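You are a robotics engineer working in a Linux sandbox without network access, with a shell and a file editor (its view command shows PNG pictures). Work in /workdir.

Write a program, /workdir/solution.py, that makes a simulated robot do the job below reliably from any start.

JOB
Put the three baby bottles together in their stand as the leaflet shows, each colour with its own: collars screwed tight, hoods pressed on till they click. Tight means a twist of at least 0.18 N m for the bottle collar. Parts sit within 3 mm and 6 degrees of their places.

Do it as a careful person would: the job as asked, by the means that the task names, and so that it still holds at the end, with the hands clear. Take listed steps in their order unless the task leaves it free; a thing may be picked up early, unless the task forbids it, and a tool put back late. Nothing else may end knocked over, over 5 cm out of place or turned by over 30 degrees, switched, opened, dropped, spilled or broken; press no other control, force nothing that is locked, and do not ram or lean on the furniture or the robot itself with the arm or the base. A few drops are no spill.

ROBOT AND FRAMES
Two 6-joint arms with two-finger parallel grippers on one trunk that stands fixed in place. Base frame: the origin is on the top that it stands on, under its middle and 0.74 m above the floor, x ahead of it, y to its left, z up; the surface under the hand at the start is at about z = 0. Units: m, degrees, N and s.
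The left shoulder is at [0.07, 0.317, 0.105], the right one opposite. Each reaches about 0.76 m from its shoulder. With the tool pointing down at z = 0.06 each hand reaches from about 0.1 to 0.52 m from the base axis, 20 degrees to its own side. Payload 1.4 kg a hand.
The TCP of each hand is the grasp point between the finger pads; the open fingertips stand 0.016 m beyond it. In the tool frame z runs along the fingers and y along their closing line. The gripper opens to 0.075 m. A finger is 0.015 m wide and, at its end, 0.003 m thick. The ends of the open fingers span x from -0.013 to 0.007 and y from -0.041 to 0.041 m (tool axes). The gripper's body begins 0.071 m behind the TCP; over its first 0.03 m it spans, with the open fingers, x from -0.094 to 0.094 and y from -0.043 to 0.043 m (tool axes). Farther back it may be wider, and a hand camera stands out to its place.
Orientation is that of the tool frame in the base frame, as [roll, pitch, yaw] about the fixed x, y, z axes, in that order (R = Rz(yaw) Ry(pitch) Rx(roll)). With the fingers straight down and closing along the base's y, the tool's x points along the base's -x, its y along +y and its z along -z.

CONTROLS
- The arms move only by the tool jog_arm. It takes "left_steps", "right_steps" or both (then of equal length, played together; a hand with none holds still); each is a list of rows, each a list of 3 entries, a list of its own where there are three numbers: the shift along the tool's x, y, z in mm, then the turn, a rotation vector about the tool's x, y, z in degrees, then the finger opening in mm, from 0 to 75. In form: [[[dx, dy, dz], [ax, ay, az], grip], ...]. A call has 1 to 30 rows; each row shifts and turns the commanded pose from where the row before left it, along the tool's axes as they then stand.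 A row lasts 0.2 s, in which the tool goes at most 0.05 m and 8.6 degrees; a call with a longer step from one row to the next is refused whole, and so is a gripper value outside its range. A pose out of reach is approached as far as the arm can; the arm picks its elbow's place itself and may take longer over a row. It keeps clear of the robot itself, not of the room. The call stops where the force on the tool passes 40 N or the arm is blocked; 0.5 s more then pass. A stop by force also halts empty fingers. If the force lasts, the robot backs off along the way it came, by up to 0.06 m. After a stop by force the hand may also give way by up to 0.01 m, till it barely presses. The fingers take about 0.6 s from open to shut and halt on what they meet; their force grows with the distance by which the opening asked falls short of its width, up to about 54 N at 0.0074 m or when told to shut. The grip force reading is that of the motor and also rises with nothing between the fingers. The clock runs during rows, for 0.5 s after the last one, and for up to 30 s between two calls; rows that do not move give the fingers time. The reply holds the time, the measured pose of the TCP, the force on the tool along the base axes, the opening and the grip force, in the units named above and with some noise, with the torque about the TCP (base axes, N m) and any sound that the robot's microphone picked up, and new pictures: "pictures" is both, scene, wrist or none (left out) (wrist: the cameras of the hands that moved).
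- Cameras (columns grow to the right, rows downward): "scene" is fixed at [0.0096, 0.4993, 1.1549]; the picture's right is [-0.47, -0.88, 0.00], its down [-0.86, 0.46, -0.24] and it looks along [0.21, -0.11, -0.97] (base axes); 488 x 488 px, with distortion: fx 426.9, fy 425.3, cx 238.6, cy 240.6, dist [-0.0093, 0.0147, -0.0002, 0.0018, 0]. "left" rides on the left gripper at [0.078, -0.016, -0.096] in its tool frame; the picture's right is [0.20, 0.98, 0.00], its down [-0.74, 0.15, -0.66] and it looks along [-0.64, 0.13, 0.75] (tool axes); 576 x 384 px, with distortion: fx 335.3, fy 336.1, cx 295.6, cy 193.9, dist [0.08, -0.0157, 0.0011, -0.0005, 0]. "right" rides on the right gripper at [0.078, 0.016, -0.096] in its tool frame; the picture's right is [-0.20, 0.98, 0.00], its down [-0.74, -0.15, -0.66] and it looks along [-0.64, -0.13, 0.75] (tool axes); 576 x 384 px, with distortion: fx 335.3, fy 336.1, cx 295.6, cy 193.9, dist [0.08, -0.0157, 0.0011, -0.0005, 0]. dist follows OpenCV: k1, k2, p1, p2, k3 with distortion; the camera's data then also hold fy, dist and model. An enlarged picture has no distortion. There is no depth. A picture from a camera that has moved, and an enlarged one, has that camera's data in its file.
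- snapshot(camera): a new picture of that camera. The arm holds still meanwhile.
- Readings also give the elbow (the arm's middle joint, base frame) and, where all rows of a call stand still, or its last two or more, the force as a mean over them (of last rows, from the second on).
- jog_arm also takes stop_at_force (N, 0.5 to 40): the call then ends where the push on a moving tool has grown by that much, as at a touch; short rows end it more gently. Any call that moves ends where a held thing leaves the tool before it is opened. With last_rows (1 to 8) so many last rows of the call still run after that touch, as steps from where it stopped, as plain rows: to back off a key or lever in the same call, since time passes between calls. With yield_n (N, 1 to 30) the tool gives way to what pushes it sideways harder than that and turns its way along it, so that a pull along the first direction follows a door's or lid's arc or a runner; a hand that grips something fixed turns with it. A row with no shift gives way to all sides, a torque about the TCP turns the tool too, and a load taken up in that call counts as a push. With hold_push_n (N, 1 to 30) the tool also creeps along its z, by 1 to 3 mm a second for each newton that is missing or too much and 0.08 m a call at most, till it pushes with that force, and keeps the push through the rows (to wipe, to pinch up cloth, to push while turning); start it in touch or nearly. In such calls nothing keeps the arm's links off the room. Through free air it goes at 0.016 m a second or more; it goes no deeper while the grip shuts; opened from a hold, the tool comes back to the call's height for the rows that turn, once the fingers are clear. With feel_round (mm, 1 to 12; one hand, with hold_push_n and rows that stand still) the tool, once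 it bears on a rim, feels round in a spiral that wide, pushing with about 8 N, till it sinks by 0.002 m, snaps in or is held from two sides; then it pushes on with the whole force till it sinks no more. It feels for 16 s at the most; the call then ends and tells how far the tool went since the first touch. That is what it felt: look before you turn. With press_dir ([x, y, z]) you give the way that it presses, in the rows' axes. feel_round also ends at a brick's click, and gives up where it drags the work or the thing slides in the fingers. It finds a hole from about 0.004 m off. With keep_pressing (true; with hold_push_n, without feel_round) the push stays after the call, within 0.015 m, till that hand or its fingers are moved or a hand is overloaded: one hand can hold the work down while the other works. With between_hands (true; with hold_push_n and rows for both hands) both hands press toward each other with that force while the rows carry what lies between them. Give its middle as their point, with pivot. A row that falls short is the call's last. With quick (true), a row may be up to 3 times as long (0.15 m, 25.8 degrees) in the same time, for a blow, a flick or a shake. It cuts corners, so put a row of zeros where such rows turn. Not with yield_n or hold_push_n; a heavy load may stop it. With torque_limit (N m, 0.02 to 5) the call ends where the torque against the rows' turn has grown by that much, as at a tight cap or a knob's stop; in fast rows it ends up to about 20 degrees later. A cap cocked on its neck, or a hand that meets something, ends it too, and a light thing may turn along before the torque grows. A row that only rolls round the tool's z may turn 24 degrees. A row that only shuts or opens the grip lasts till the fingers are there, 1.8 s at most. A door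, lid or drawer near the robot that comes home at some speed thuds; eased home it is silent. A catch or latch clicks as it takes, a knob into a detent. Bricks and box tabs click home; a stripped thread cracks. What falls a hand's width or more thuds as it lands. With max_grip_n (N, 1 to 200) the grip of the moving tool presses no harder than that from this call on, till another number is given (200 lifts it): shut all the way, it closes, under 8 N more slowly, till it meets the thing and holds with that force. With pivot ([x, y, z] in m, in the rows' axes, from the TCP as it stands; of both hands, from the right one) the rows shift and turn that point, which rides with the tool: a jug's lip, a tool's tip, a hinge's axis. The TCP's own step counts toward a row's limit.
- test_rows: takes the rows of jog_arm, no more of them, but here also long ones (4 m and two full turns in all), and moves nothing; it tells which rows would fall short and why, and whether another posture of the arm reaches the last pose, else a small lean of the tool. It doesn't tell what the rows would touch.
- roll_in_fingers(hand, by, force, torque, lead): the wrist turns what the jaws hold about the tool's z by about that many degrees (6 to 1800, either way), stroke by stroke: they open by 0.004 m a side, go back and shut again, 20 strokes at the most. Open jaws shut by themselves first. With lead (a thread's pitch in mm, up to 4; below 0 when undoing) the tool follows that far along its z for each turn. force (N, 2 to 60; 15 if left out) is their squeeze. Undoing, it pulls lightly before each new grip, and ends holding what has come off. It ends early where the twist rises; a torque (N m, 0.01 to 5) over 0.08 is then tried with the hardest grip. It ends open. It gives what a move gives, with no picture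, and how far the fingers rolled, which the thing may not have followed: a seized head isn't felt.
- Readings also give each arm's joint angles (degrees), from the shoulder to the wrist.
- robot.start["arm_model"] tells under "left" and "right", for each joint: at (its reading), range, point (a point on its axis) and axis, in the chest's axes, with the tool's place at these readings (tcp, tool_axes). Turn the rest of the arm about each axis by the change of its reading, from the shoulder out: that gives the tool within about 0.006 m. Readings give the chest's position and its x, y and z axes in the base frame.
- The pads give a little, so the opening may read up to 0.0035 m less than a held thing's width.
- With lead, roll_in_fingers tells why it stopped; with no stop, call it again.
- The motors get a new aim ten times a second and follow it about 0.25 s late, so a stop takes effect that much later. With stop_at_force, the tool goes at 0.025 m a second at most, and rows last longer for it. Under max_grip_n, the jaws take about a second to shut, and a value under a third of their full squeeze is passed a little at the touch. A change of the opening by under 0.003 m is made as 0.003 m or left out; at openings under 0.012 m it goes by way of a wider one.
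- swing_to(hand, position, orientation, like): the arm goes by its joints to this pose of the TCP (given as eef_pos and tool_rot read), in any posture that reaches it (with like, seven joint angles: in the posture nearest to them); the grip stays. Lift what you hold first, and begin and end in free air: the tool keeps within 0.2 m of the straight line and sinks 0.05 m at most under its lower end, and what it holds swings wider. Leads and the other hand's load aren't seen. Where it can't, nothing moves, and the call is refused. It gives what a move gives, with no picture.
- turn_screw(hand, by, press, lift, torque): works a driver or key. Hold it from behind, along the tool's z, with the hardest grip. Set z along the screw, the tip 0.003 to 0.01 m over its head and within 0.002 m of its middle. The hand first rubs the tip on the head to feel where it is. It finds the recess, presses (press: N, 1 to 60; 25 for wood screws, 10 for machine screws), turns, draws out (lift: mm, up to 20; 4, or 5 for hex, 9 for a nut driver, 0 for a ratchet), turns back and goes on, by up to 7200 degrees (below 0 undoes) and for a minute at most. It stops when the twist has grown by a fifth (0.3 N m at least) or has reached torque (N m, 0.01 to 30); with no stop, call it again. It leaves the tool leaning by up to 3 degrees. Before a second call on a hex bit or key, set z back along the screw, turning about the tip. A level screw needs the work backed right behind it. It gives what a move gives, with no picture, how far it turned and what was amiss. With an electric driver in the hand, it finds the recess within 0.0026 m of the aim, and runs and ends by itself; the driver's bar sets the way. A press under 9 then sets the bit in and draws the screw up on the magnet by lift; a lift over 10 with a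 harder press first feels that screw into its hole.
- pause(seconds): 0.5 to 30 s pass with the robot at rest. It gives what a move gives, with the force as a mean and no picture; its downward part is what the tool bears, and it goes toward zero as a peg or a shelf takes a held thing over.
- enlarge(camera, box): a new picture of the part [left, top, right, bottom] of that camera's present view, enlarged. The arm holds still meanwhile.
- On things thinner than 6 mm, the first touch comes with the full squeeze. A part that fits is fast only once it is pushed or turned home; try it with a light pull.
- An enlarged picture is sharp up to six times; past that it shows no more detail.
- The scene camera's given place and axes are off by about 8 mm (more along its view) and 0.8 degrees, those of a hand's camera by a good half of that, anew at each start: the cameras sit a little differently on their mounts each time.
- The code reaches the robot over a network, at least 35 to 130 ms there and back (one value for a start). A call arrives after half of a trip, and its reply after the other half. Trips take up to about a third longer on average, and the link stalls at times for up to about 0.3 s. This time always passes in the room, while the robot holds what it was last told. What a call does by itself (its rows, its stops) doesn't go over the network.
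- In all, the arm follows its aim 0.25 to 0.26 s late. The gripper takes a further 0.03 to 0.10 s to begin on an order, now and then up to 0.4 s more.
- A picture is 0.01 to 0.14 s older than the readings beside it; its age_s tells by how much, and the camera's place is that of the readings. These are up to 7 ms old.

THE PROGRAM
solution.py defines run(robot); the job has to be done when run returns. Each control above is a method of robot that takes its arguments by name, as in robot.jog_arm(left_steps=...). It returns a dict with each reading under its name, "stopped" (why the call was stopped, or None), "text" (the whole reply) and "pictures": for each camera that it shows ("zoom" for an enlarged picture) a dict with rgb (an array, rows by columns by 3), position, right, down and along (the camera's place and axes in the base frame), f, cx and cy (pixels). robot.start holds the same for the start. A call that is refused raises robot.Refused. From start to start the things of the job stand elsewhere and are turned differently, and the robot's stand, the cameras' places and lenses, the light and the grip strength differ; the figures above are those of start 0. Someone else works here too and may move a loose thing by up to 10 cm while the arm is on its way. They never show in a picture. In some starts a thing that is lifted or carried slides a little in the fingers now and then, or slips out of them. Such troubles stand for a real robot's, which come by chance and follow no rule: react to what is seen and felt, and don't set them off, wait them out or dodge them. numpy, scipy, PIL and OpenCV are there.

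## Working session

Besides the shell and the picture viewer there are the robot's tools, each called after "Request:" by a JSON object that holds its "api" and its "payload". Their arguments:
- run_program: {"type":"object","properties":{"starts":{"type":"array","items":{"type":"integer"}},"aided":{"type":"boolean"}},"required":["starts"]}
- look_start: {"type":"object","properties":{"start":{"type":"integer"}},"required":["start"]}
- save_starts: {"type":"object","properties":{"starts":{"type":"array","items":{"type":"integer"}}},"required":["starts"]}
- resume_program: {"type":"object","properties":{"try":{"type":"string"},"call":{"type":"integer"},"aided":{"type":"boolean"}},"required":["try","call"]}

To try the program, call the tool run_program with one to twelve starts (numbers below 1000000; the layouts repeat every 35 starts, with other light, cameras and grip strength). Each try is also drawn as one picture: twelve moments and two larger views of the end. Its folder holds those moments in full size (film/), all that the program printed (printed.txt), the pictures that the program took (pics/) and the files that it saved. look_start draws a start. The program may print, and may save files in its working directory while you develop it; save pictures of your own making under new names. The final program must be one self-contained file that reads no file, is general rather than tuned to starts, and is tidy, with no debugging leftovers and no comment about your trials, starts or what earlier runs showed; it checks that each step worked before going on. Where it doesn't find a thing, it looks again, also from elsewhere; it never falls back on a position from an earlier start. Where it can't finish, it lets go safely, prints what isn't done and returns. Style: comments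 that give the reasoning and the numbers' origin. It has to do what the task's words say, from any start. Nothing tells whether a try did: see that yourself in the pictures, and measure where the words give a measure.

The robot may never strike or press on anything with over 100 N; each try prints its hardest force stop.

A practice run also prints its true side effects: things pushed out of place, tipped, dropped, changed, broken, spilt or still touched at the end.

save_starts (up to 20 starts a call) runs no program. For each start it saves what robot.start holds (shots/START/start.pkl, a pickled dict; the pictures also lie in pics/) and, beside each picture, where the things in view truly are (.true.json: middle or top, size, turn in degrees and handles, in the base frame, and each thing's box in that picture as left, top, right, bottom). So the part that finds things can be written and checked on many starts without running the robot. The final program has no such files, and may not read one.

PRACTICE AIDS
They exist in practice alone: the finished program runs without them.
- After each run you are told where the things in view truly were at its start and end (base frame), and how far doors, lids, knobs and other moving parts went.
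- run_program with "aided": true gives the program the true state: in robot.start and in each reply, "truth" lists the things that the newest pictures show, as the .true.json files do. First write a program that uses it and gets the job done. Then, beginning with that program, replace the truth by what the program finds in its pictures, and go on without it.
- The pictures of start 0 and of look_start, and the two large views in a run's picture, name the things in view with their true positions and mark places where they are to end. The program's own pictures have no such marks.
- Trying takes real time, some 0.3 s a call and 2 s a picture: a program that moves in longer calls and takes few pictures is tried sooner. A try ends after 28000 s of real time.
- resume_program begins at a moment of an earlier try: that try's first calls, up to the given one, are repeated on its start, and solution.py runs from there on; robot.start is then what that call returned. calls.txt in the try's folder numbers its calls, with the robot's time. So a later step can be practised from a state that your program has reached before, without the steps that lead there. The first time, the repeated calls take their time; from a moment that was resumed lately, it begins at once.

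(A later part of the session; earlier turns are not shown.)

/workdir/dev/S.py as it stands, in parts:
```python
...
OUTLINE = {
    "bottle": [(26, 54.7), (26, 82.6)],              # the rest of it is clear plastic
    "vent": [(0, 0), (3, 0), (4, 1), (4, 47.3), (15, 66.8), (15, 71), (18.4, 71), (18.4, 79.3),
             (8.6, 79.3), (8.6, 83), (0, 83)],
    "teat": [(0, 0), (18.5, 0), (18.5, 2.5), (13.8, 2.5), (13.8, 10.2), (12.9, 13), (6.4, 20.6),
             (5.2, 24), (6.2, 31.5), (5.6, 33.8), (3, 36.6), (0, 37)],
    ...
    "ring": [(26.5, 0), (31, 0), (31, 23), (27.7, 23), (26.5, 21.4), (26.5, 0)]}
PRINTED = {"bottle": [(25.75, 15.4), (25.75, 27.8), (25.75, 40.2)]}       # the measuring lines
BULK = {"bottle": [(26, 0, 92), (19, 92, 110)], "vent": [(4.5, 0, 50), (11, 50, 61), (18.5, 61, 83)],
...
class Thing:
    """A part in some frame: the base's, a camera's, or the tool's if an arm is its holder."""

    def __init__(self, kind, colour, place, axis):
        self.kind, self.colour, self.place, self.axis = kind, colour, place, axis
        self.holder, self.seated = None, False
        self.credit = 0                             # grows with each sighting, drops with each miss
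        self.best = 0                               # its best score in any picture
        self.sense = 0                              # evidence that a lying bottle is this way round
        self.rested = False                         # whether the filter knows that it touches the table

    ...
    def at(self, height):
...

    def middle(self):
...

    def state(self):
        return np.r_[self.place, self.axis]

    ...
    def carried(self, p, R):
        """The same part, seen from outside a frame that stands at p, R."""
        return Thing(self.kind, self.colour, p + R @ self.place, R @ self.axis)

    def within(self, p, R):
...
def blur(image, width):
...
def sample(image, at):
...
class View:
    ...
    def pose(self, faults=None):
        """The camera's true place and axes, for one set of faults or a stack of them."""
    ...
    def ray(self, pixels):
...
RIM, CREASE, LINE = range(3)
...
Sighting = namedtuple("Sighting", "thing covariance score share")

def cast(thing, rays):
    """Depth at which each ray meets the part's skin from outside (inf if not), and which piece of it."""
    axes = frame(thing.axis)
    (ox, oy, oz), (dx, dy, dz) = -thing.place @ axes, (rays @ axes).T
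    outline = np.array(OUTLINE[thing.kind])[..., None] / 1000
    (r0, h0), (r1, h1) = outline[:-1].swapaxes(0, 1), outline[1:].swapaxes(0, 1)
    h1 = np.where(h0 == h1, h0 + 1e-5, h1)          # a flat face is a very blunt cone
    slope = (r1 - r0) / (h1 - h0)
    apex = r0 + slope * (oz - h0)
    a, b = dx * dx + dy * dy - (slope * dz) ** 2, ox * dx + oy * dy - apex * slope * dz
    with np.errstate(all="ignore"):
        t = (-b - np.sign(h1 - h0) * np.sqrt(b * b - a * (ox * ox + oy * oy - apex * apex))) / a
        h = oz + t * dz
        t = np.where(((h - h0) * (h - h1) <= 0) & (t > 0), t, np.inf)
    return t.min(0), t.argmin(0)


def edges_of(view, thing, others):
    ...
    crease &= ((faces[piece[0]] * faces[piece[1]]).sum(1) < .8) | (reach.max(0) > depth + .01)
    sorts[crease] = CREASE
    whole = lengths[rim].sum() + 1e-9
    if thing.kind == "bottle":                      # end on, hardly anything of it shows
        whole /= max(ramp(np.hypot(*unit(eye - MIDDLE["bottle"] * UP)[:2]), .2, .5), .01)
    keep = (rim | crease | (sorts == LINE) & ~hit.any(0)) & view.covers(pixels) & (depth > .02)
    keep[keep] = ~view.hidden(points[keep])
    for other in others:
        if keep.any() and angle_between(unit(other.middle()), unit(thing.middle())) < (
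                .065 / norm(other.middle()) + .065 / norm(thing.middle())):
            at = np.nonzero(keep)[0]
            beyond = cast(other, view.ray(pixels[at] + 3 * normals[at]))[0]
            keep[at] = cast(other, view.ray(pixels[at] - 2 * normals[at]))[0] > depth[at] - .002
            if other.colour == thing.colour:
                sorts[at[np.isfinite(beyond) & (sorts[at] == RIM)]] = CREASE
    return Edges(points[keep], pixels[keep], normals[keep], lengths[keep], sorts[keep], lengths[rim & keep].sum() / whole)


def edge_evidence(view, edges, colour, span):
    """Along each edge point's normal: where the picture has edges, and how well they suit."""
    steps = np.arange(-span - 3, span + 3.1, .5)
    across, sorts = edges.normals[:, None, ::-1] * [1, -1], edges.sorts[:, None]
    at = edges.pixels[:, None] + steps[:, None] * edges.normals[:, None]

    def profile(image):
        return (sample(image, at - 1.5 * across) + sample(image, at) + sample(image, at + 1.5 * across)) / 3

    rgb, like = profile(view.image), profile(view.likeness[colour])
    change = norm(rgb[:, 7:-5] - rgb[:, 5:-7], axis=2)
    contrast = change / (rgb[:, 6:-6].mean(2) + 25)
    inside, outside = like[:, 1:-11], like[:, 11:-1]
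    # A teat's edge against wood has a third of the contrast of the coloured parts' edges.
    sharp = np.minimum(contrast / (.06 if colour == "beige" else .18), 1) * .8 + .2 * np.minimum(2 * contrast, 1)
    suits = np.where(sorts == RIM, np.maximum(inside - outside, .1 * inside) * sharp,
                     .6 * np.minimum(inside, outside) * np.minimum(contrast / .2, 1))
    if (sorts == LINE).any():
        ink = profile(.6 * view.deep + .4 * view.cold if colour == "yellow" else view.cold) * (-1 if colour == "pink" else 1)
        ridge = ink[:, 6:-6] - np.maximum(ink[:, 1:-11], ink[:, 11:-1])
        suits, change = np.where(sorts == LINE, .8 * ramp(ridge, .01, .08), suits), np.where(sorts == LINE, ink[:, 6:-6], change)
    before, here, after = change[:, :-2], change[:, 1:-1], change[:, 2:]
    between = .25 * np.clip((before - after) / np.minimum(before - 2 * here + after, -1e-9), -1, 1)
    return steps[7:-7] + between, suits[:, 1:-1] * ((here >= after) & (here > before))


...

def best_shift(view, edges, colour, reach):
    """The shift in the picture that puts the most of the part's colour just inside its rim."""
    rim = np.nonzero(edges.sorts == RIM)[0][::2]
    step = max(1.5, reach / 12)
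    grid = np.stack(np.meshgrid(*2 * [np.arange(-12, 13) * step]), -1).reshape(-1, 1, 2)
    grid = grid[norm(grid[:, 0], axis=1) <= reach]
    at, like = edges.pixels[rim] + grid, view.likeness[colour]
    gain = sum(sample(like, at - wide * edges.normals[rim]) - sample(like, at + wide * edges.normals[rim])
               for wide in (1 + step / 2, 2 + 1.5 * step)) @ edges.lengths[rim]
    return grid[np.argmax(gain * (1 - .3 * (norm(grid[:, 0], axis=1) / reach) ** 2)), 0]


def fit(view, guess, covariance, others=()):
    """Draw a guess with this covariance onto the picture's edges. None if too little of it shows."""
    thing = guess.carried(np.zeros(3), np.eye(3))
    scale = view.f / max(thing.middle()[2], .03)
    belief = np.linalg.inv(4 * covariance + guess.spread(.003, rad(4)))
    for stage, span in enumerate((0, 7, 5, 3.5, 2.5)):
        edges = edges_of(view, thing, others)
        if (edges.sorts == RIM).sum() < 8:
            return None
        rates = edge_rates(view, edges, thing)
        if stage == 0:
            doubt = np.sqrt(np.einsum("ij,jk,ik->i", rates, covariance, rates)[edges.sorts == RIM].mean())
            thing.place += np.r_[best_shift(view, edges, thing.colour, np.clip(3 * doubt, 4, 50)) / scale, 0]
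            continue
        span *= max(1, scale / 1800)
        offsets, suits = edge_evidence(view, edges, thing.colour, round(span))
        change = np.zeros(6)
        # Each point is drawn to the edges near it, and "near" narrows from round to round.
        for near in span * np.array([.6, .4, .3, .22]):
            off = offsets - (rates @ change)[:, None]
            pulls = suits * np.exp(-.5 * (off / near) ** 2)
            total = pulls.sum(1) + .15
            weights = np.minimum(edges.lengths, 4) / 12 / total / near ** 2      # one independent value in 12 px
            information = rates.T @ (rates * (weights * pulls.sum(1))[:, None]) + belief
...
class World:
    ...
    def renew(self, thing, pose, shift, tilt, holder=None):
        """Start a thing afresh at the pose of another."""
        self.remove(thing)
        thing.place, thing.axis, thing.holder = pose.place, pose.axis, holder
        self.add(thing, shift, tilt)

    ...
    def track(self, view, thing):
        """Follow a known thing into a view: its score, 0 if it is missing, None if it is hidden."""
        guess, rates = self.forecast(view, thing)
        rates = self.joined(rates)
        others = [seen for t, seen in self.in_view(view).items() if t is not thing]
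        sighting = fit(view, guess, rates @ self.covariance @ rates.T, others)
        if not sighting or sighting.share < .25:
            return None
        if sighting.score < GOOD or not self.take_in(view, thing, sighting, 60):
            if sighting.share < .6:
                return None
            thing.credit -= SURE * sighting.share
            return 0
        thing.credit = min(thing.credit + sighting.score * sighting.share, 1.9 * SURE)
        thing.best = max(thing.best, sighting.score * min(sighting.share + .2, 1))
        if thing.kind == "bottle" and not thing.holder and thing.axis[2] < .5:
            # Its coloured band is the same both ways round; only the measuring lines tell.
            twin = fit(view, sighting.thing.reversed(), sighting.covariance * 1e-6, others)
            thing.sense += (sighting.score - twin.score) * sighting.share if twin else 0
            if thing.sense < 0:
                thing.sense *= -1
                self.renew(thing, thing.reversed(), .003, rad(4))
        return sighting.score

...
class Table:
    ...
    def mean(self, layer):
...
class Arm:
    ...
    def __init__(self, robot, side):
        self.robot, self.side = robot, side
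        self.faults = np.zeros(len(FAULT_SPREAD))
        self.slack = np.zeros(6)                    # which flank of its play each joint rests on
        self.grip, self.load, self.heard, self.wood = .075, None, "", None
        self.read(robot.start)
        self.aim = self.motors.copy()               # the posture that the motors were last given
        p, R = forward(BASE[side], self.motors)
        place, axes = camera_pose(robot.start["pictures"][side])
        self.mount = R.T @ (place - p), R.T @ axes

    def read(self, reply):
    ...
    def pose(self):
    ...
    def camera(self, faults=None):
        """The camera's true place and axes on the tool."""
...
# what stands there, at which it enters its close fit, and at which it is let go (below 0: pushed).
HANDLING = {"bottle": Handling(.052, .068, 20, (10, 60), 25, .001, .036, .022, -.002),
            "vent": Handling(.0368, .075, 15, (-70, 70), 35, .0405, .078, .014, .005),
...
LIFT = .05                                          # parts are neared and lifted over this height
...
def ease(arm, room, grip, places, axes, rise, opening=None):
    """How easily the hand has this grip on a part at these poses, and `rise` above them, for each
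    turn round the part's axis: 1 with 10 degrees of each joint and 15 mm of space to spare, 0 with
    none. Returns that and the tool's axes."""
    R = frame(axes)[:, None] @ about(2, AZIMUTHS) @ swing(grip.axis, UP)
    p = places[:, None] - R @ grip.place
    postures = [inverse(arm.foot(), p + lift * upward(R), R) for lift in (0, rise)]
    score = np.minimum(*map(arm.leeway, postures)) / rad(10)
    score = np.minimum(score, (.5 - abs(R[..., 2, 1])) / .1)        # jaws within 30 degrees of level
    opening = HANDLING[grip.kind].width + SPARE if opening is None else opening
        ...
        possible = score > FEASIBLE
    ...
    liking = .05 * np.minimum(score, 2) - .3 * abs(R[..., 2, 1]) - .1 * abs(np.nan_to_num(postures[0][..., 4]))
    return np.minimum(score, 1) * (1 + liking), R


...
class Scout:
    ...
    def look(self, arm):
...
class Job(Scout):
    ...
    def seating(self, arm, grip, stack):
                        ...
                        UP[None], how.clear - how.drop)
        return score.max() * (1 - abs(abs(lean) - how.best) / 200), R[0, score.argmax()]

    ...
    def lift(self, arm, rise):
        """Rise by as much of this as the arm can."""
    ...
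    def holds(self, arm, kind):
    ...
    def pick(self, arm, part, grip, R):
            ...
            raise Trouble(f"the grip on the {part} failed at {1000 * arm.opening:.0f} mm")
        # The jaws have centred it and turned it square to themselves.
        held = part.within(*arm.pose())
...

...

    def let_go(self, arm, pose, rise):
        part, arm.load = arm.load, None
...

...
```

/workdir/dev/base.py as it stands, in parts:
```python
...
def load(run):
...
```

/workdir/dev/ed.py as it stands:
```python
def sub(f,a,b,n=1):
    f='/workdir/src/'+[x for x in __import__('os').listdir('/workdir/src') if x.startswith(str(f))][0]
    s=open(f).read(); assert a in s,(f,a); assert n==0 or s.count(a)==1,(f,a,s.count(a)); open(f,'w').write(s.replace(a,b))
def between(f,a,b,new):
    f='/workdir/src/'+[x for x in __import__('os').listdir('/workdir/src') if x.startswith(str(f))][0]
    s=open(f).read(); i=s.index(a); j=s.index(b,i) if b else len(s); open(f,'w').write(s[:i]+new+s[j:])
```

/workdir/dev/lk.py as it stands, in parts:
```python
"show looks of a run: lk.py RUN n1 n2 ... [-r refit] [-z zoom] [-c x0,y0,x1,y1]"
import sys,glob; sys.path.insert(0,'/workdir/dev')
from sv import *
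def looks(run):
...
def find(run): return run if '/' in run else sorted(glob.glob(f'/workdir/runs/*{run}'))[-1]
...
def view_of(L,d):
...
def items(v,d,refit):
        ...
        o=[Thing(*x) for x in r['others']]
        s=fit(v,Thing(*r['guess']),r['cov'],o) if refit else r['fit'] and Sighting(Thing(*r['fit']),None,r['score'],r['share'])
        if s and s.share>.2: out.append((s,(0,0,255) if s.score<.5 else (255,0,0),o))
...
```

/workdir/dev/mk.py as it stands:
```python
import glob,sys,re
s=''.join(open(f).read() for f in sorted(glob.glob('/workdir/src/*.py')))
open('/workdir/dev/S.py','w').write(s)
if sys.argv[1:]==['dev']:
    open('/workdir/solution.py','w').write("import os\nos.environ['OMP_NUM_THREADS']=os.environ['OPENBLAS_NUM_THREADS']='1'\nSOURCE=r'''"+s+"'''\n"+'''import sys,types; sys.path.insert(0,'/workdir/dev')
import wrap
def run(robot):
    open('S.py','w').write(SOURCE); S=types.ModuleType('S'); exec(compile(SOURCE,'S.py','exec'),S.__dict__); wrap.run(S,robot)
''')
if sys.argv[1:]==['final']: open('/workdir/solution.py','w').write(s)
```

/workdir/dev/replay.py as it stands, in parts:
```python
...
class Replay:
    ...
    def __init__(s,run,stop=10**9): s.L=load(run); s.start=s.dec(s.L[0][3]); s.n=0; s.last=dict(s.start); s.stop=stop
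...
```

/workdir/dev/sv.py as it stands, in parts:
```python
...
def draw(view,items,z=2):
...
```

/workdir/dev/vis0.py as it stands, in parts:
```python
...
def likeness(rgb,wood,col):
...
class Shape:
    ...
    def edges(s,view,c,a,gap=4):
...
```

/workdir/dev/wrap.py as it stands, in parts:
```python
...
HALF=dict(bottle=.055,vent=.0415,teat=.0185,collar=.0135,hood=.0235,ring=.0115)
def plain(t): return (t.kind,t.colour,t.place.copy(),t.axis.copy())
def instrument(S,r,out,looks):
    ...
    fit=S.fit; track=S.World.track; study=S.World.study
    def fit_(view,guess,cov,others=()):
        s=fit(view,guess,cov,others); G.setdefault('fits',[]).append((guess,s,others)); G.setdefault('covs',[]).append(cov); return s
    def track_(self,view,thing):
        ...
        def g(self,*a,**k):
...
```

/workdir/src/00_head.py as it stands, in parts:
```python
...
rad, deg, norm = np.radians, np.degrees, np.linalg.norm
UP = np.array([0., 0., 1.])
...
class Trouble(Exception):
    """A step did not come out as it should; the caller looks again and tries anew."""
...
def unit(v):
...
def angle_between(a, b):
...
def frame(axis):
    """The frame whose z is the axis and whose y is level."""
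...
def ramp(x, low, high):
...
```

View /workdir/v/a.png

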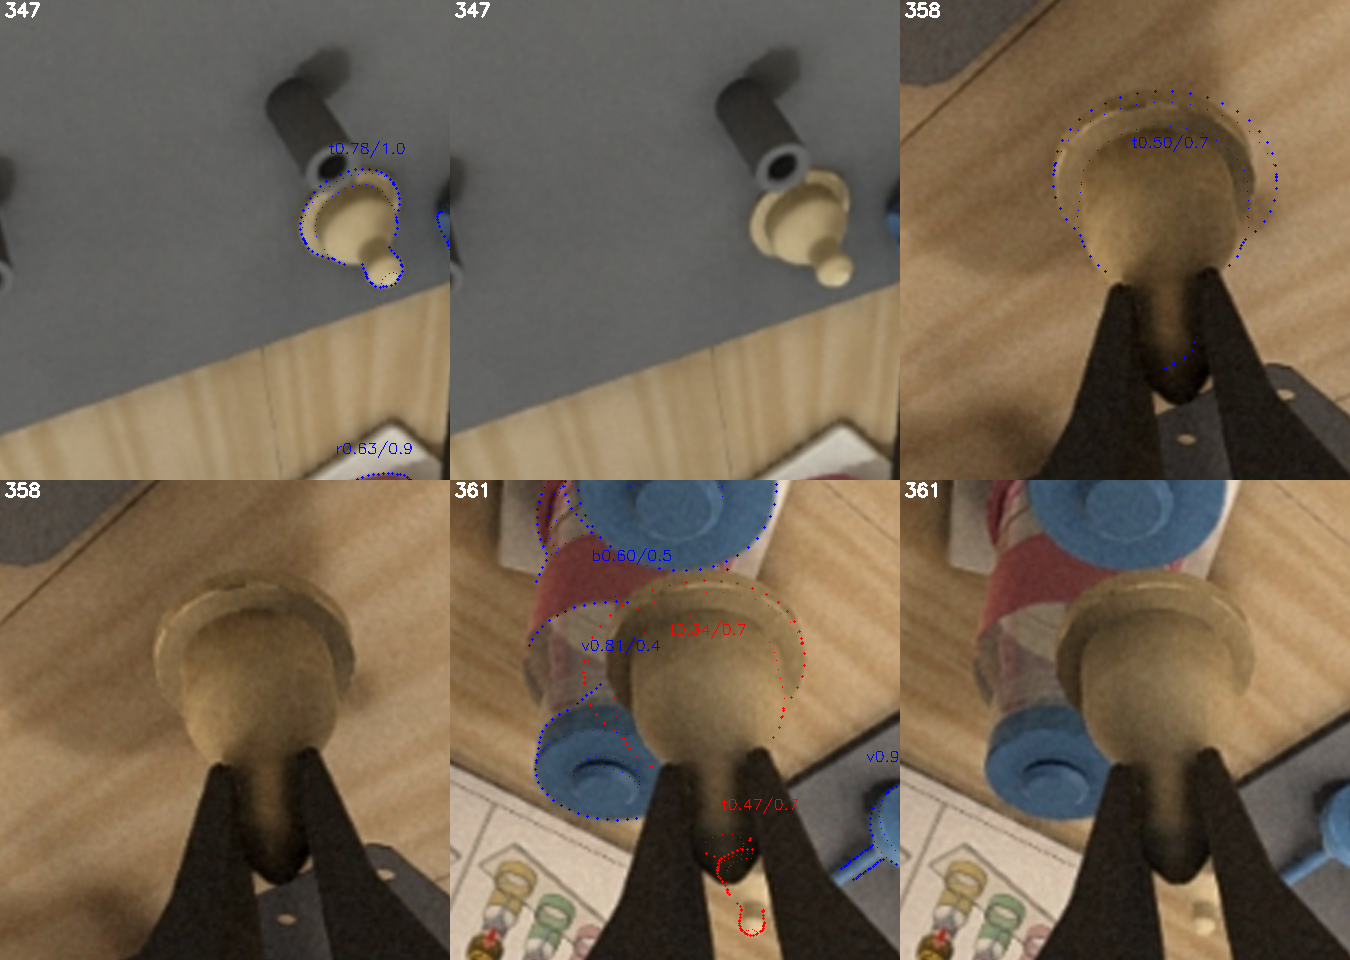

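```bash
cd /workdir; cat > /tmp/e.py <<'E'
import sys; sys.path.insert(0,'/workdir/dev')
from ed import *
sub(47,"return np.minimum(score, 1) * (1 + liking), R","return np.clip(score, 0, 1) * (1 + liking), R")
sub(15,'PRINTED = {','''# A bottle's clear wall pales what lies behind it, so it counts as hiding that.
COVER = {**OUTLINE, "bottle": [(0, 0), (25.5, 0), (26, 85), (18.5, 98), (18.5, 110), (0, 110)]}
PRINTED = {''')
sub(20,'def cast(thing, rays):','def cast(thing, rays, outlines=OUTLINE):')
sub(20,'outline = np.array(OUTLINE[thing.kind])[..., None] / 1000','outline = np.array(outlines[thing.kind])[..., None] / 1000')
sub(20,'''        if keep.any() and angle_between(unit(other.middle()), unit(thing.middle())) < (
                .065 / norm(other.middle()) + .065 / norm(thing.middle())):''','''        if keep.any() and angle_between(unit(other.middle()), unit(thing.middle())) < (
                .075 / norm(other.middle()) + .065 / norm(thing.middle())):''')
sub(20,'view.ray(pixels[at] - 2 * normals[at]))[0] > depth','view.ray(pixels[at] - 2 * normals[at]), COVER)[0] > depth')
sub(20,'def edge_evidence(view, edges, colour, span):','def edge_evidence(view, edges, colour, span, shaded):')
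sub(20,'np.maximum(inside - outside, .1 * inside) * sharp,\n                     .6 * np.minimum(inside, outside) * np.minimum(contrast / .2, 1))',
 'np.maximum(inside - outside, np.maximum(.1 * inside, .45 * shaded)) * sharp,\n                     .6 * np.maximum(np.minimum(inside, outside), .6 * shaded) * np.minimum(contrast / .2, 1))')
between(20,'def best_shift(','def fit(','''def best_shift(view, edges, colour, reach, shaded):
    """The shift in the picture that puts the most of the part's colour just inside its rim."""
    rim = np.nonzero(edges.sorts == RIM)[0][::2]
    step = max(1.5, reach / 12)
    grid = np.stack(np.meshgrid(*2 * [np.arange(-12, 13) * step]), -1).reshape(-1, 1, 2)
    grid = grid[norm(grid[:, 0], axis=1) <= reach]

    def sides(image, wide):
        return [sample(image, edges.pixels[rim] + grid + way * wide * edges.normals[rim]) for way in (-1, 1)]

    gain = sum(np.subtract(*sides(view.likeness[colour], wide)) for wide in (1 + step / 2, 2 + 1.5 * step))
    if shaded:
        inside, outside = sides(view.image, .5 + step / 2)
        gain += 2 * ramp(norm(inside - outside, axis=2) / (inside.mean(2) + 25), .03, .15)
    return grid[np.argmax(gain @ edges.lengths[rim] * (1 - .3 * (norm(grid[:, 0], axis=1) / reach) ** 2)), 0]


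''')
sub(20,'''def fit(view, guess, covariance, others=()):
    """Draw a guess with this covariance onto the picture's edges. None if too little of it shows."""''','''def fit(view, guess, covariance, others=(), shaded=False):
    """Draw a guess with this covariance onto the picture's edges. None if too little of it shows.
    A part may be `shaded` by the hand and so lose its tint: then any edge counts for something."""''')
sub(20,'np.clip(3 * doubt, 4, 50)) / scale','np.clip(3 * doubt, 4, 50), shaded) / scale')
sub(20,'thing.colour, round(span))','thing.colour, round(span), shaded)')
sub(30,'rates @ self.covariance @ rates.T, others)','rates @ self.covariance @ rates.T, others, thing.kind == "teat")')
s=open('/workdir/dev/wrap.py').read()
s=s.replace("def fit_(view,guess,cov,others=()):\n        s=fit(view,guess,cov,others)","def fit_(view,guess,cov,others=(),*a):\n        s=fit(view,guess,cov,others,*a)")
open('/workdir/dev/wrap.py','w').write(s)
s=open('/workdir/dev/lk.py').read()
s=s.replace("r['cov'],o) if","r['cov'],o,r['guess'][0]=='teat') if")
open('/workdir/dev/lk.py','w').write(s)
E
python3 /tmp/e.py && python3 dev/mk.py && python3 dev/lk.py 018_start1 357 358 255 347 351 291 -r -z 2 -n 3 -c 200,40,470,240
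```

```text
(no output)
```

View /workdir/v/a.png

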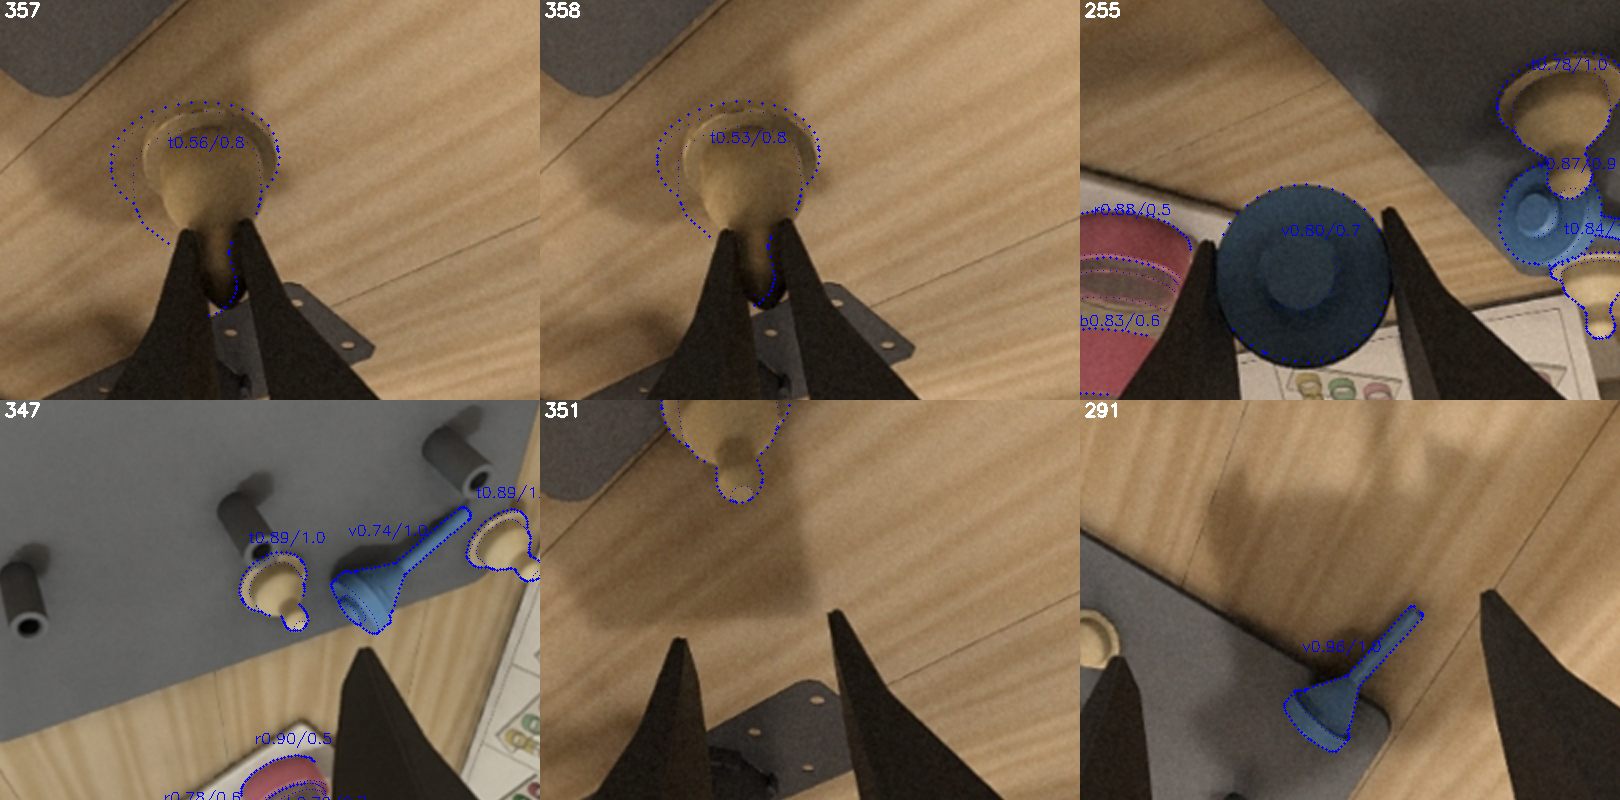

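```bash
cd /workdir; cat > /tmp/a.py <<'E'
import sys; sys.path.insert(0,'/workdir/dev')
from lk import *
run=find('018_start1'); L=load(run); K=looks(run); ims=[]
for n in (357,351,360):
    d=K[n]; v=view_of(L,d); r=[r for r in d['rec'] if r['guess'][0]=='teat'][0]
    a=draw(v,[(Sighting(Thing(*r['guess']),None,0,0),(0,0,255))],2)[:500,380:780]
    b=cv2.resize(np.uint8(255*v.likeness['beige']),None,fx=2,fy=2)[:500,380:780]
    c=cv2.resize(np.uint8(np.clip(128+1500*blur(v.cold,1),0,255)),None,fx=2,fy=2)[:500,380:780]
    ims.append(np.hstack([a,cv2.cvtColor(b,8),cv2.cvtColor(c,8)]))
cv2.imwrite('v/a.png',np.vstack(ims[:2]))
E
python3 /tmp/a.py
```

```text
(no output)
```

View /workdir/v/a.png

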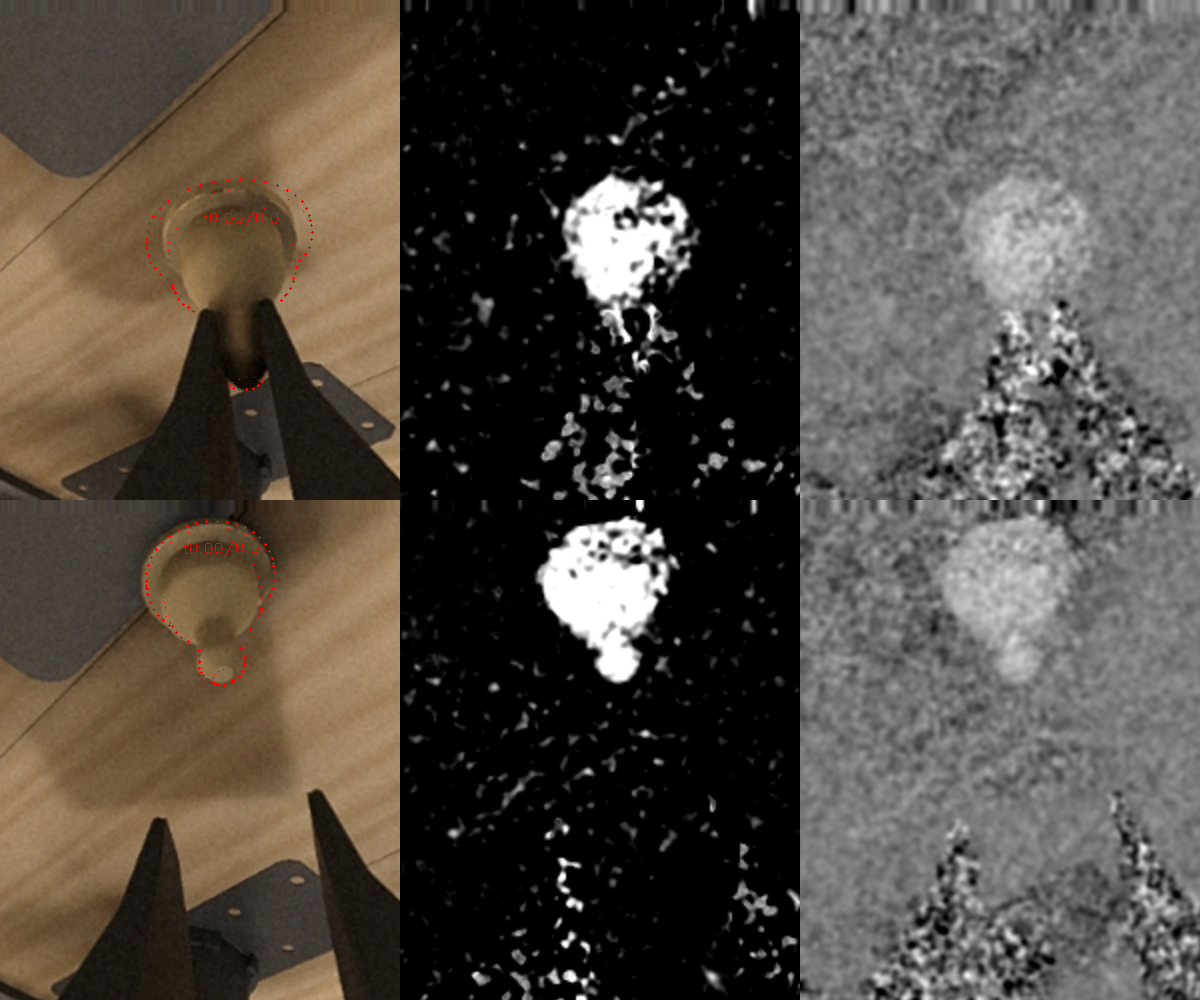

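```bash
cd /workdir; cat > /tmp/e.py <<'E'
import sys; sys.path.insert(0,'/workdir/dev')
from ed import *
sub(15,'''    def __init__(self, kind, colour, place, axis):
        self.kind, self.colour, self.place, self.axis = kind, colour, place, axis
''','''    def __init__(self, kind, colour, place, axis, dent=0 * UP):
        self.kind, self.colour, self.place, self.axis = kind, colour, place, axis
        self.dent = dent                            # a grip flattens rubber along this, by its length squared
''')
sub(15,'p + R @ self.place, R @ self.axis)','p + R @ self.place, R @ self.axis, R @ self.dent)')
sub(15,'''    def state(self):''','''    def axes(self):
        return (np.eye(3) - np.outer(self.dent, self.dent)) @ frame(self.axis)

    def state(self):''')
sub(20,'''    axes = frame(thing.axis)
    (ox, oy, oz), (dx, dy, dz) = -thing.place @ axes, (rays @ axes).T''','''    inward = np.linalg.inv(thing.axes())
    (ox, oy, oz), (dx, dy, dz) = -inward @ thing.place, inward @ rays.T''')
sub(20,'''    axes = frame(thing.axis)
    eye, outline = -thing.place @ axes,''','''    axes = thing.axes()
    eye, outline = np.linalg.solve(axes, -thing.place),''')
sub(20,'''A part may be `shaded` by the hand and so lose its tint: then any edge counts for something."""''','''For a part whose tint is `faint`, any edge counts for something."""''')
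sub(20,'shaded','faint',0)
sub(30,'thing.place, thing.axis, thing.holder = pose.place, pose.axis, holder','thing.place, thing.axis, thing.dent, thing.holder = pose.place, pose.axis, pose.dent, holder')
between(60,'        # The jaws have centred it','    def let_go','''        # The jaws have centred it and turned it square to themselves. A teat's bulb gives, and all of it with it.
        held = part.within(*arm.pose())
        axis = unit(held.axis * [1, 0, 1])
        dent = np.sqrt(np.clip(1 - (arm.opening + .0006) / how.width, 0, .35)) * (part.kind == "teat")
        arm.gripped = Thing(part.kind, part.colour, held.at(how.height) * [1, 0, 1] - how.height * axis, axis, np.array([0, dent, 0]))
        arm.load = part
        self.world.renew(part, arm.gripped, .002, rad(4), arm)
        self.lift(arm, LIFT + .02)
        self.watch(arm)

    def watch(self, arm, stack=()):
        """Look at the held part, which may have slid in the fingers, and at the stack below it. All
        pictures show the part alike and share their errors, so each starts from the grip as taken."""
        part = arm.load
        for shift, tilt in ((.002, 4), (.006, 12)):
            if not self.holds(arm, part.kind):
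                raise Trouble(f"the {part} has slipped")
            self.world.renew(part, arm.gripped, np.array([shift, .0007, shift]), rad(tilt), arm)
            shown = self.look(arm)
            if shown.get(part) != 0:
                break
        if tilt > 4 and (shown.get(part) or 0) > .7:
            arm.gripped = copy(part)
        scores = [shown.get(thing) for thing in stack]
        if 0 in scores and not any(scores):
            raise Trouble(f"the {stack[-1]} is no longer where it was")

''')
sub(45,'self.grip, self.load, self.heard, self.wood = .075, None, "", None','self.grip, self.heard, self.wood = .075, "", None\n        self.load, self.gripped = None, None        # the held part, and its pose when it was gripped')
sub(60,'(1 - abs(abs(lean) - how.best) / 200)','(1 - abs(abs(lean) - how.best) / 200 - .2 * (lean < 0))')
sub(47,'(10, 60), 25, .001','(10, 60), 18, .001')
s=open('/workdir/dev/wrap.py').read()
s=s.replace("t.place.copy(),t.axis.copy())","t.place.copy(),t.axis.copy(),t.dent.copy())")
open('/workdir/dev/wrap.py','w').write(s)
E
python3 /tmp/e.py && python3 dev/mk.py dev && cat > /tmp/a.py <<'E'
import sys; sys.path.insert(0,'/workdir/dev')
from lk import *
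run=find('018_start1'); L=load(run); K=looks(run); ims=[]
r=[r for r in K[357]['rec'] if r['guess'][0]=='teat'][0]
for n in (357,360,364,419):
    d=K[n]; v=view_of(L,d); g=Thing(*r['guess']); cam=v.arm.camera(); g.dent=cam[1].T@[0,np.sqrt(1-(v.opening+.0006)/.0124),0]
    s=fit(v,g,r['cov'],[],True); print(v.opening,(s.thing.carried(*cam).state()-g.carried(*cam).state())*[1e3,1e3,1e3,57,57,57])
    ims.append(draw(v,[(s,(0,0,255))],2)[100:450,420:780])
cv2.imwrite('v/a.png',np.hstack(ims))
E
python3 /tmp/a.py
```

```text
0.0092 [ 0.15  0.17 -0.99  1.98 -0.19 -0.88]
0.0092 [ 0.01  0.17 -0.39  1.35 -0.27 -0.61]
0.0092 [ 0.01  0.18 -0.51  1.5  -0.1  -0.68]
0.0092 [-0.33 -0.1   0.31  0.9   0.37 -0.41]
```

View /workdir/v/a.png

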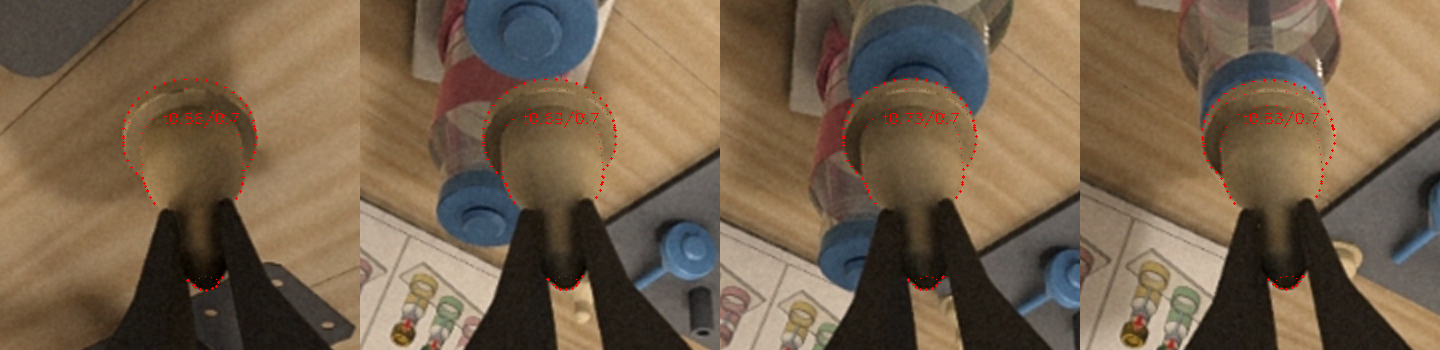

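Request:
{"api": "run_program", "payload": {"starts": [1,2,3,5], "aided": true}}

```text
start 1: the program ran to its end; ended at 788 s after 517 calls; force stops 0; side effects: feeder teat2 is still touched; picture: runs/019_start1/film.png
truly, at the start (base frame, m): bottle stand middle [0.311, -0.221, 0.016], turned -153.0 degrees; bottle teat middle [0.202, 0.136, 0.023], turned 79.0 degrees; baby bottle middle [0.455, 0.182, 0.063], turned 14.0 degrees; bottle vent middle [0.325, -0.038, 0.017], turned -119.0 degrees; bottle teat middle [0.392, 0.021, 0.027], turned 151.0 degrees; baby bottle middle [0.206, 0.277, 0.026], turned 4.0 degrees; bottle vent middle [0.465, 0.014, 0.02], turned -56.0 degrees; bottle teat middle [0.53, -0.002, 0.027], turned -52.0 degrees; bottle collar middle [0.48, -0.435, 0.022], turned -71.0 degrees; teat hood middle [0.375, -0.646, 0.032], turned 25.0 degrees; bottle collar middle [0.276, -0.575, 0.022], turned 8.0 degrees; teat hood middle [0.449, -0.54, 0.032], turned 101.0 degrees; bottle collar middle [0.4, -0.426, 0.021], turned -10.0 degrees; teat hood middle [0.185, -0.662, 0.028], turned 166.0 degrees; drying board middle [0.375, 0.085, 0.022], turned -90.0 degrees; yellow towel middle [0.284, 0.496, 0.015], its own corners [[0.179, 0.369, 0.001], [0.37, 0.378, 0.002], [0.381, 0.619, 0.001], [0.188, 0.613, 0.001]], 33% lying open
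truly, at the end (base frame, m): bottle stand middle [0.311, -0.221, 0.016], turned -153.0 degrees; baby bottle middle [0.39, -0.18, 0.064], turned -125.0 degrees; bottle vent middle [0.39, -0.181, 0.091], turned 121.0 degrees; bottle teat middle [0.294, -0.127, 0.011], turned -121.0 degrees; baby bottle middle [0.311, -0.221, 0.064], turned -40.0 degrees; bottle vent middle [0.232, -0.261, 0.091], turned 39.0 degrees; bottle teat middle [0.311, -0.221, 0.147], turned 137.0 degrees; baby bottle middle [0.233, -0.261, 0.064], turned 166.0 degrees; bottle vent middle [0.311, -0.221, 0.091], turned 135.0 degrees; bottle teat middle [0.107, 0.47, 0.19], turned 85.0 degrees; bottle collar middle [0.48, -0.435, 0.022], turned -71.0 degrees; teat hood middle [0.375, -0.646, 0.032], turned 25.0 degrees; bottle collar middle [0.276, -0.575, 0.022], turned 8.0 degrees; teat hood middle [0.449, -0.54, 0.032], turned 101.0 degrees; bottle collar middle [0.4, -0.426, 0.021], turned -10.0 degrees; teat hood middle [0.185, -0.662, 0.028], turned 166.0 degrees
481 trouble: the beige teat does not sit in its place
493 trouble: no place to put the beige teat down
494 trouble: no place to put the beige teat down
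END {'green': 3, 'pink': 3, 'yellow': 2} 0 troubles 24 calls 517 robot 788 wall 872 cpu 67

start 2: the program ran to its end; ended at 857 s after 546 calls; force stops 0; side effects: none; picture: runs/019_start2/film.png
truly, at the start (base frame, m): bottle stand middle [0.374, 0.225, 0.016], turned -72.0 degrees; baby bottle middle [0.31, 0.734, 0.026], turned 2.0 degrees; bottle vent middle [0.114, 0.434, 0.012], turned 172.0 degrees; bottle teat middle [0.187, 0.473, 0.027], turned -59.0 degrees; baby bottle middle [0.565, 0.492, 0.026], turned 93.0 degrees; bottle vent middle [0.397, 0.605, 0.02], turned -7.0 degrees; bottle teat middle [0.369, 0.449, 0.027], turned 28.0 degrees; baby bottle middle [0.076, 0.549, 0.026], turned -82.0 degrees; bottle vent middle [0.291, 0.452, 0.02], turned 163.0 degrees; bottle teat middle [0.461, 0.417, 0.027], turned -118.0 degrees; bottle collar middle [0.462, -0.045, 0.022], turned -46.0 degrees; teat hood middle [0.322, -0.051, 0.032], turned -173.0 degrees; teat hood middle [0.329, 0.018, 0.032], turned 86.0 degrees; bottle collar middle [0.312, -0.23, 0.019], turned -67.0 degrees; teat hood middle [0.179, -0.166, 0.032], turned 163.0 degrees; drying board middle [0.325, -0.095, 0.004], turned -90.0 degrees
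truly, at the end (base frame, m): bottle stand middle [0.373, 0.225, 0.016], turned -72.0 degrees; baby bottle middle [0.346, 0.31, 0.064], turned -167.0 degrees; bottle vent middle [0.347, 0.31, 0.09], turned -6.0 degrees; bottle teat middle [0.401, 0.14, 0.147], turned -164.0 degrees; baby bottle middle [0.565, 0.492, 0.026], turned 93.0 degrees; bottle vent middle [0.401, 0.141, 0.091], turned 67.0 degrees; bottle teat middle [0.347, 0.31, 0.146], turned -29.0 degrees; baby bottle middle [0.401, 0.141, 0.064], turned 117.0 degrees; bottle vent middle [0.291, 0.452, 0.02], turned 163.0 degrees; bottle teat middle [0.461, 0.417, 0.027], turned -118.0 degrees; bottle collar middle [0.346, 0.31, 0.12], turned -113.0 degrees; teat hood middle [0.322, -0.051, 0.032], turned -173.0 degrees; teat hood middle [0.329, 0.018, 0.032], turned 86.0 degrees; bottle collar middle [0.401, 0.141, 0.125], turned -108.0 degrees; leaflet middle [0.616, 0.143, 0.133], turned -89.0 degrees; drying board middle [0.325, -0.095, 0.004], turned -90.0 degrees
105 trouble: no grip on the green bottle
156 trouble: no grip on the green bottle
188 trouble: no grip on the green bottle
Traceback (most recent call last):
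  File "/workdir/dev/base.py", line 44, in f
    s.n+=1; r=getattr(s.robot,name)(**k); s.put(name,k,r); s.last.update(r); return r
              ~~~~~~~~~~~~~~~~~~~~~^^^^^
Refused: row 1 steps farther than a row can; nothing moved
END {'green': 0, 'pink': 4, 'yellow': 4} 1 troubles 8 calls 546 robot 857 wall 1026 cpu 55

start 3: the program ran to its end; ended at 1310 s after 962 calls; force stops 1, the hardest at 40 N; side effects: none; picture: runs/019_start3/film.png
truly, at the start (base frame, m): bottle stand middle [0.36, 0.314, 0.016], turned -13.0 degrees; baby bottle middle [0.412, 0.64, 0.063], turned 19.0 degrees; bottle vent middle [0.222, 0.485, 0.016], turned -101.0 degrees; bottle teat middle [0.205, 0.667, 0.023], turned 18.0 degrees; baby bottle middle [0.486, 0.648, 0.063], turned -92.0 degrees; bottle vent middle [0.559, 0.589, 0.017], turned -142.0 degrees; bottle teat middle [0.329, 0.718, 0.024], turned 109.0 degrees; baby bottle middle [0.074, 0.458, 0.055], turned 178.0 degrees; bottle vent middle [0.445, 0.783, 0.012], turned -147.0 degrees; bottle teat middle [0.452, 0.504, 0.027], turned -115.0 degrees; bottle collar middle [0.524, 0.059, 0.022], turned 92.0 degrees; teat hood middle [0.344, -0.173, 0.029], turned 89.0 degrees; bottle collar middle [0.224, 0.062, 0.021], turned 26.0 degrees; teat hood middle [0.41, -0.169, 0.03], turned 1.0 degrees; bottle collar middle [0.419, 0.04, 0.022], turned -160.0 degrees; teat hood middle [0.239, -0.18, 0.028], turned 41.0 degrees
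truly, at the end (base frame, m): bottle stand middle [0.36, 0.314, 0.016], turned -13.0 degrees; baby bottle middle [0.274, 0.333, 0.064], turned -18.0 degrees; bottle vent middle [0.359, 0.313, 0.09], turned 32.0 degrees; bottle teat middle [0.274, 0.333, 0.146], turned -170.0 degrees; baby bottle middle [0.36, 0.313, 0.064], turned -133.0 degrees; bottle vent middle [0.274, 0.333, 0.09], turned 172.0 degrees; bottle teat middle [0.446, 0.294, 0.147], turned 35.0 degrees; baby bottle middle [0.445, 0.293, 0.064], turned 65.0 degrees; bottle teat middle [0.359, 0.313, 0.146], turned -158.0 degrees; bottle collar middle [0.274, 0.333, 0.12], turned 57.0 degrees; teat hood middle [0.344, -0.173, 0.029], turned 88.0 degrees; bottle collar middle [0.36, 0.313, 0.12], turned -17.0 degrees; teat hood middle [0.411, -0.169, 0.03], turned 1.0 degrees; bottle collar middle [0.445, 0.293, 0.126], turned -114.0 degrees; teat hood middle [0.239, -0.18, 0.028], turned 41.0 degrees; drying board middle [0.38, 0.586, 0.022], turned -92.0 degrees
247 trouble: the blue vent does not go in
299 trouble: the blue vent does not go in
520 trouble: the beige teat does not sit in its place
Traceback (most recent call last):
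  File "/workdir/dev/base.py", line 44, in f
    s.n+=1; r=getattr(s.robot,name)(**k); s.put(name,k,r); s.last.update(r); return r
              ~~~~~~~~~~~~~~~~~~~~~^^^^^
Refused: row 1 steps farther than a row can; nothing moved
END {'green': 4, 'pink': 4, 'yellow': 4} 1 troubles 4 calls 962 robot 1310 wall 1705 cpu 77

start 5: the program ran to its end; ended at 1252 s after 774 calls; force stops 0; side effects: none; picture: runs/019_start5/film.png
truly, at the start (base frame, m): bottle stand middle [0.416, -0.289, 0.016], turned -37.0 degrees; baby bottle middle [0.395, 0.11, 0.063], turned 78.0 degrees; bottle vent middle [0.193, 0.133, 0.012], turned -157.0 degrees; bottle teat middle [0.169, -0.017, 0.019], turned 136.0 degrees; baby bottle middle [0.512, -0.02, 0.063], turned -125.0 degrees; bottle vent middle [0.545, 0.248, 0.012], turned -85.0 degrees; bottle teat middle [0.339, 0.016, 0.027], turned 35.0 degrees; baby bottle middle [0.31, 0.111, 0.063], turned 120.0 degrees; bottle vent middle [0.415, 0.202, 0.017], turned 2.0 degrees; bottle teat middle [0.428, 0.018, 0.027], turned -90.0 degrees; bottle collar middle [0.548, -0.502, 0.019], turned -1.0 degrees; teat hood middle [0.356, -0.581, 0.032], turned -167.0 degrees; bottle collar middle [0.203, -0.607, 0.019], turned 88.0 degrees; teat hood middle [0.445, -0.566, 0.032], turned 3.0 degrees; bottle collar middle [0.399, -0.655, 0.022], turned -2.0 degrees; teat hood middle [0.198, -0.445, 0.028], turned 82.0 degrees
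truly, at the end (base frame, m): bottle vent middle [0.174, -0.113, 0.012], turned -65.0 degrees; bottle teat middle [0.169, -0.017, 0.019], turned 136.0 degrees; bottle vent middle [0.512, 0.243, 0.012], turned -83.0 degrees; bottle teat middle [0.428, 0.018, 0.027], turned -90.0 degrees; teat hood middle [0.356, -0.581, 0.032], turned -167.0 degrees; bottle collar middle [0.399, -0.655, 0.022], turned -2.0 degrees; teat hood middle [0.198, -0.445, 0.028], turned 82.0 degrees; drip dish middle [0.095, 0.465, 0.023], turned -90.0 degrees; drying board middle [0.055, 0.51, 0.004], turned -90.0 degrees; yellow towel middle [0.284, 0.496, 0.015], its own corners [[0.179, 0.369, 0.001], [0.37, 0.378, 0.002], [0.381, 0.619, 0.001], [0.188, 0.613, 0.001]], 33% lying open; drying board middle [0.377, -0.565, 0.004], turned -87.0 degrees
257 trouble: the grip on the blue vent failed at 0 mm
268 trouble: the grip on the blue vent failed at 0 mm
329 trouble: the left arm was stopped in row 7 (left hand): the held thing left the tool; the commanded pose is now the measured one
END {'green': 5, 'pink': 1, 'yellow': 1} 2 troubles 17 calls 774 robot 1252 wall 1275 cpu 71
```

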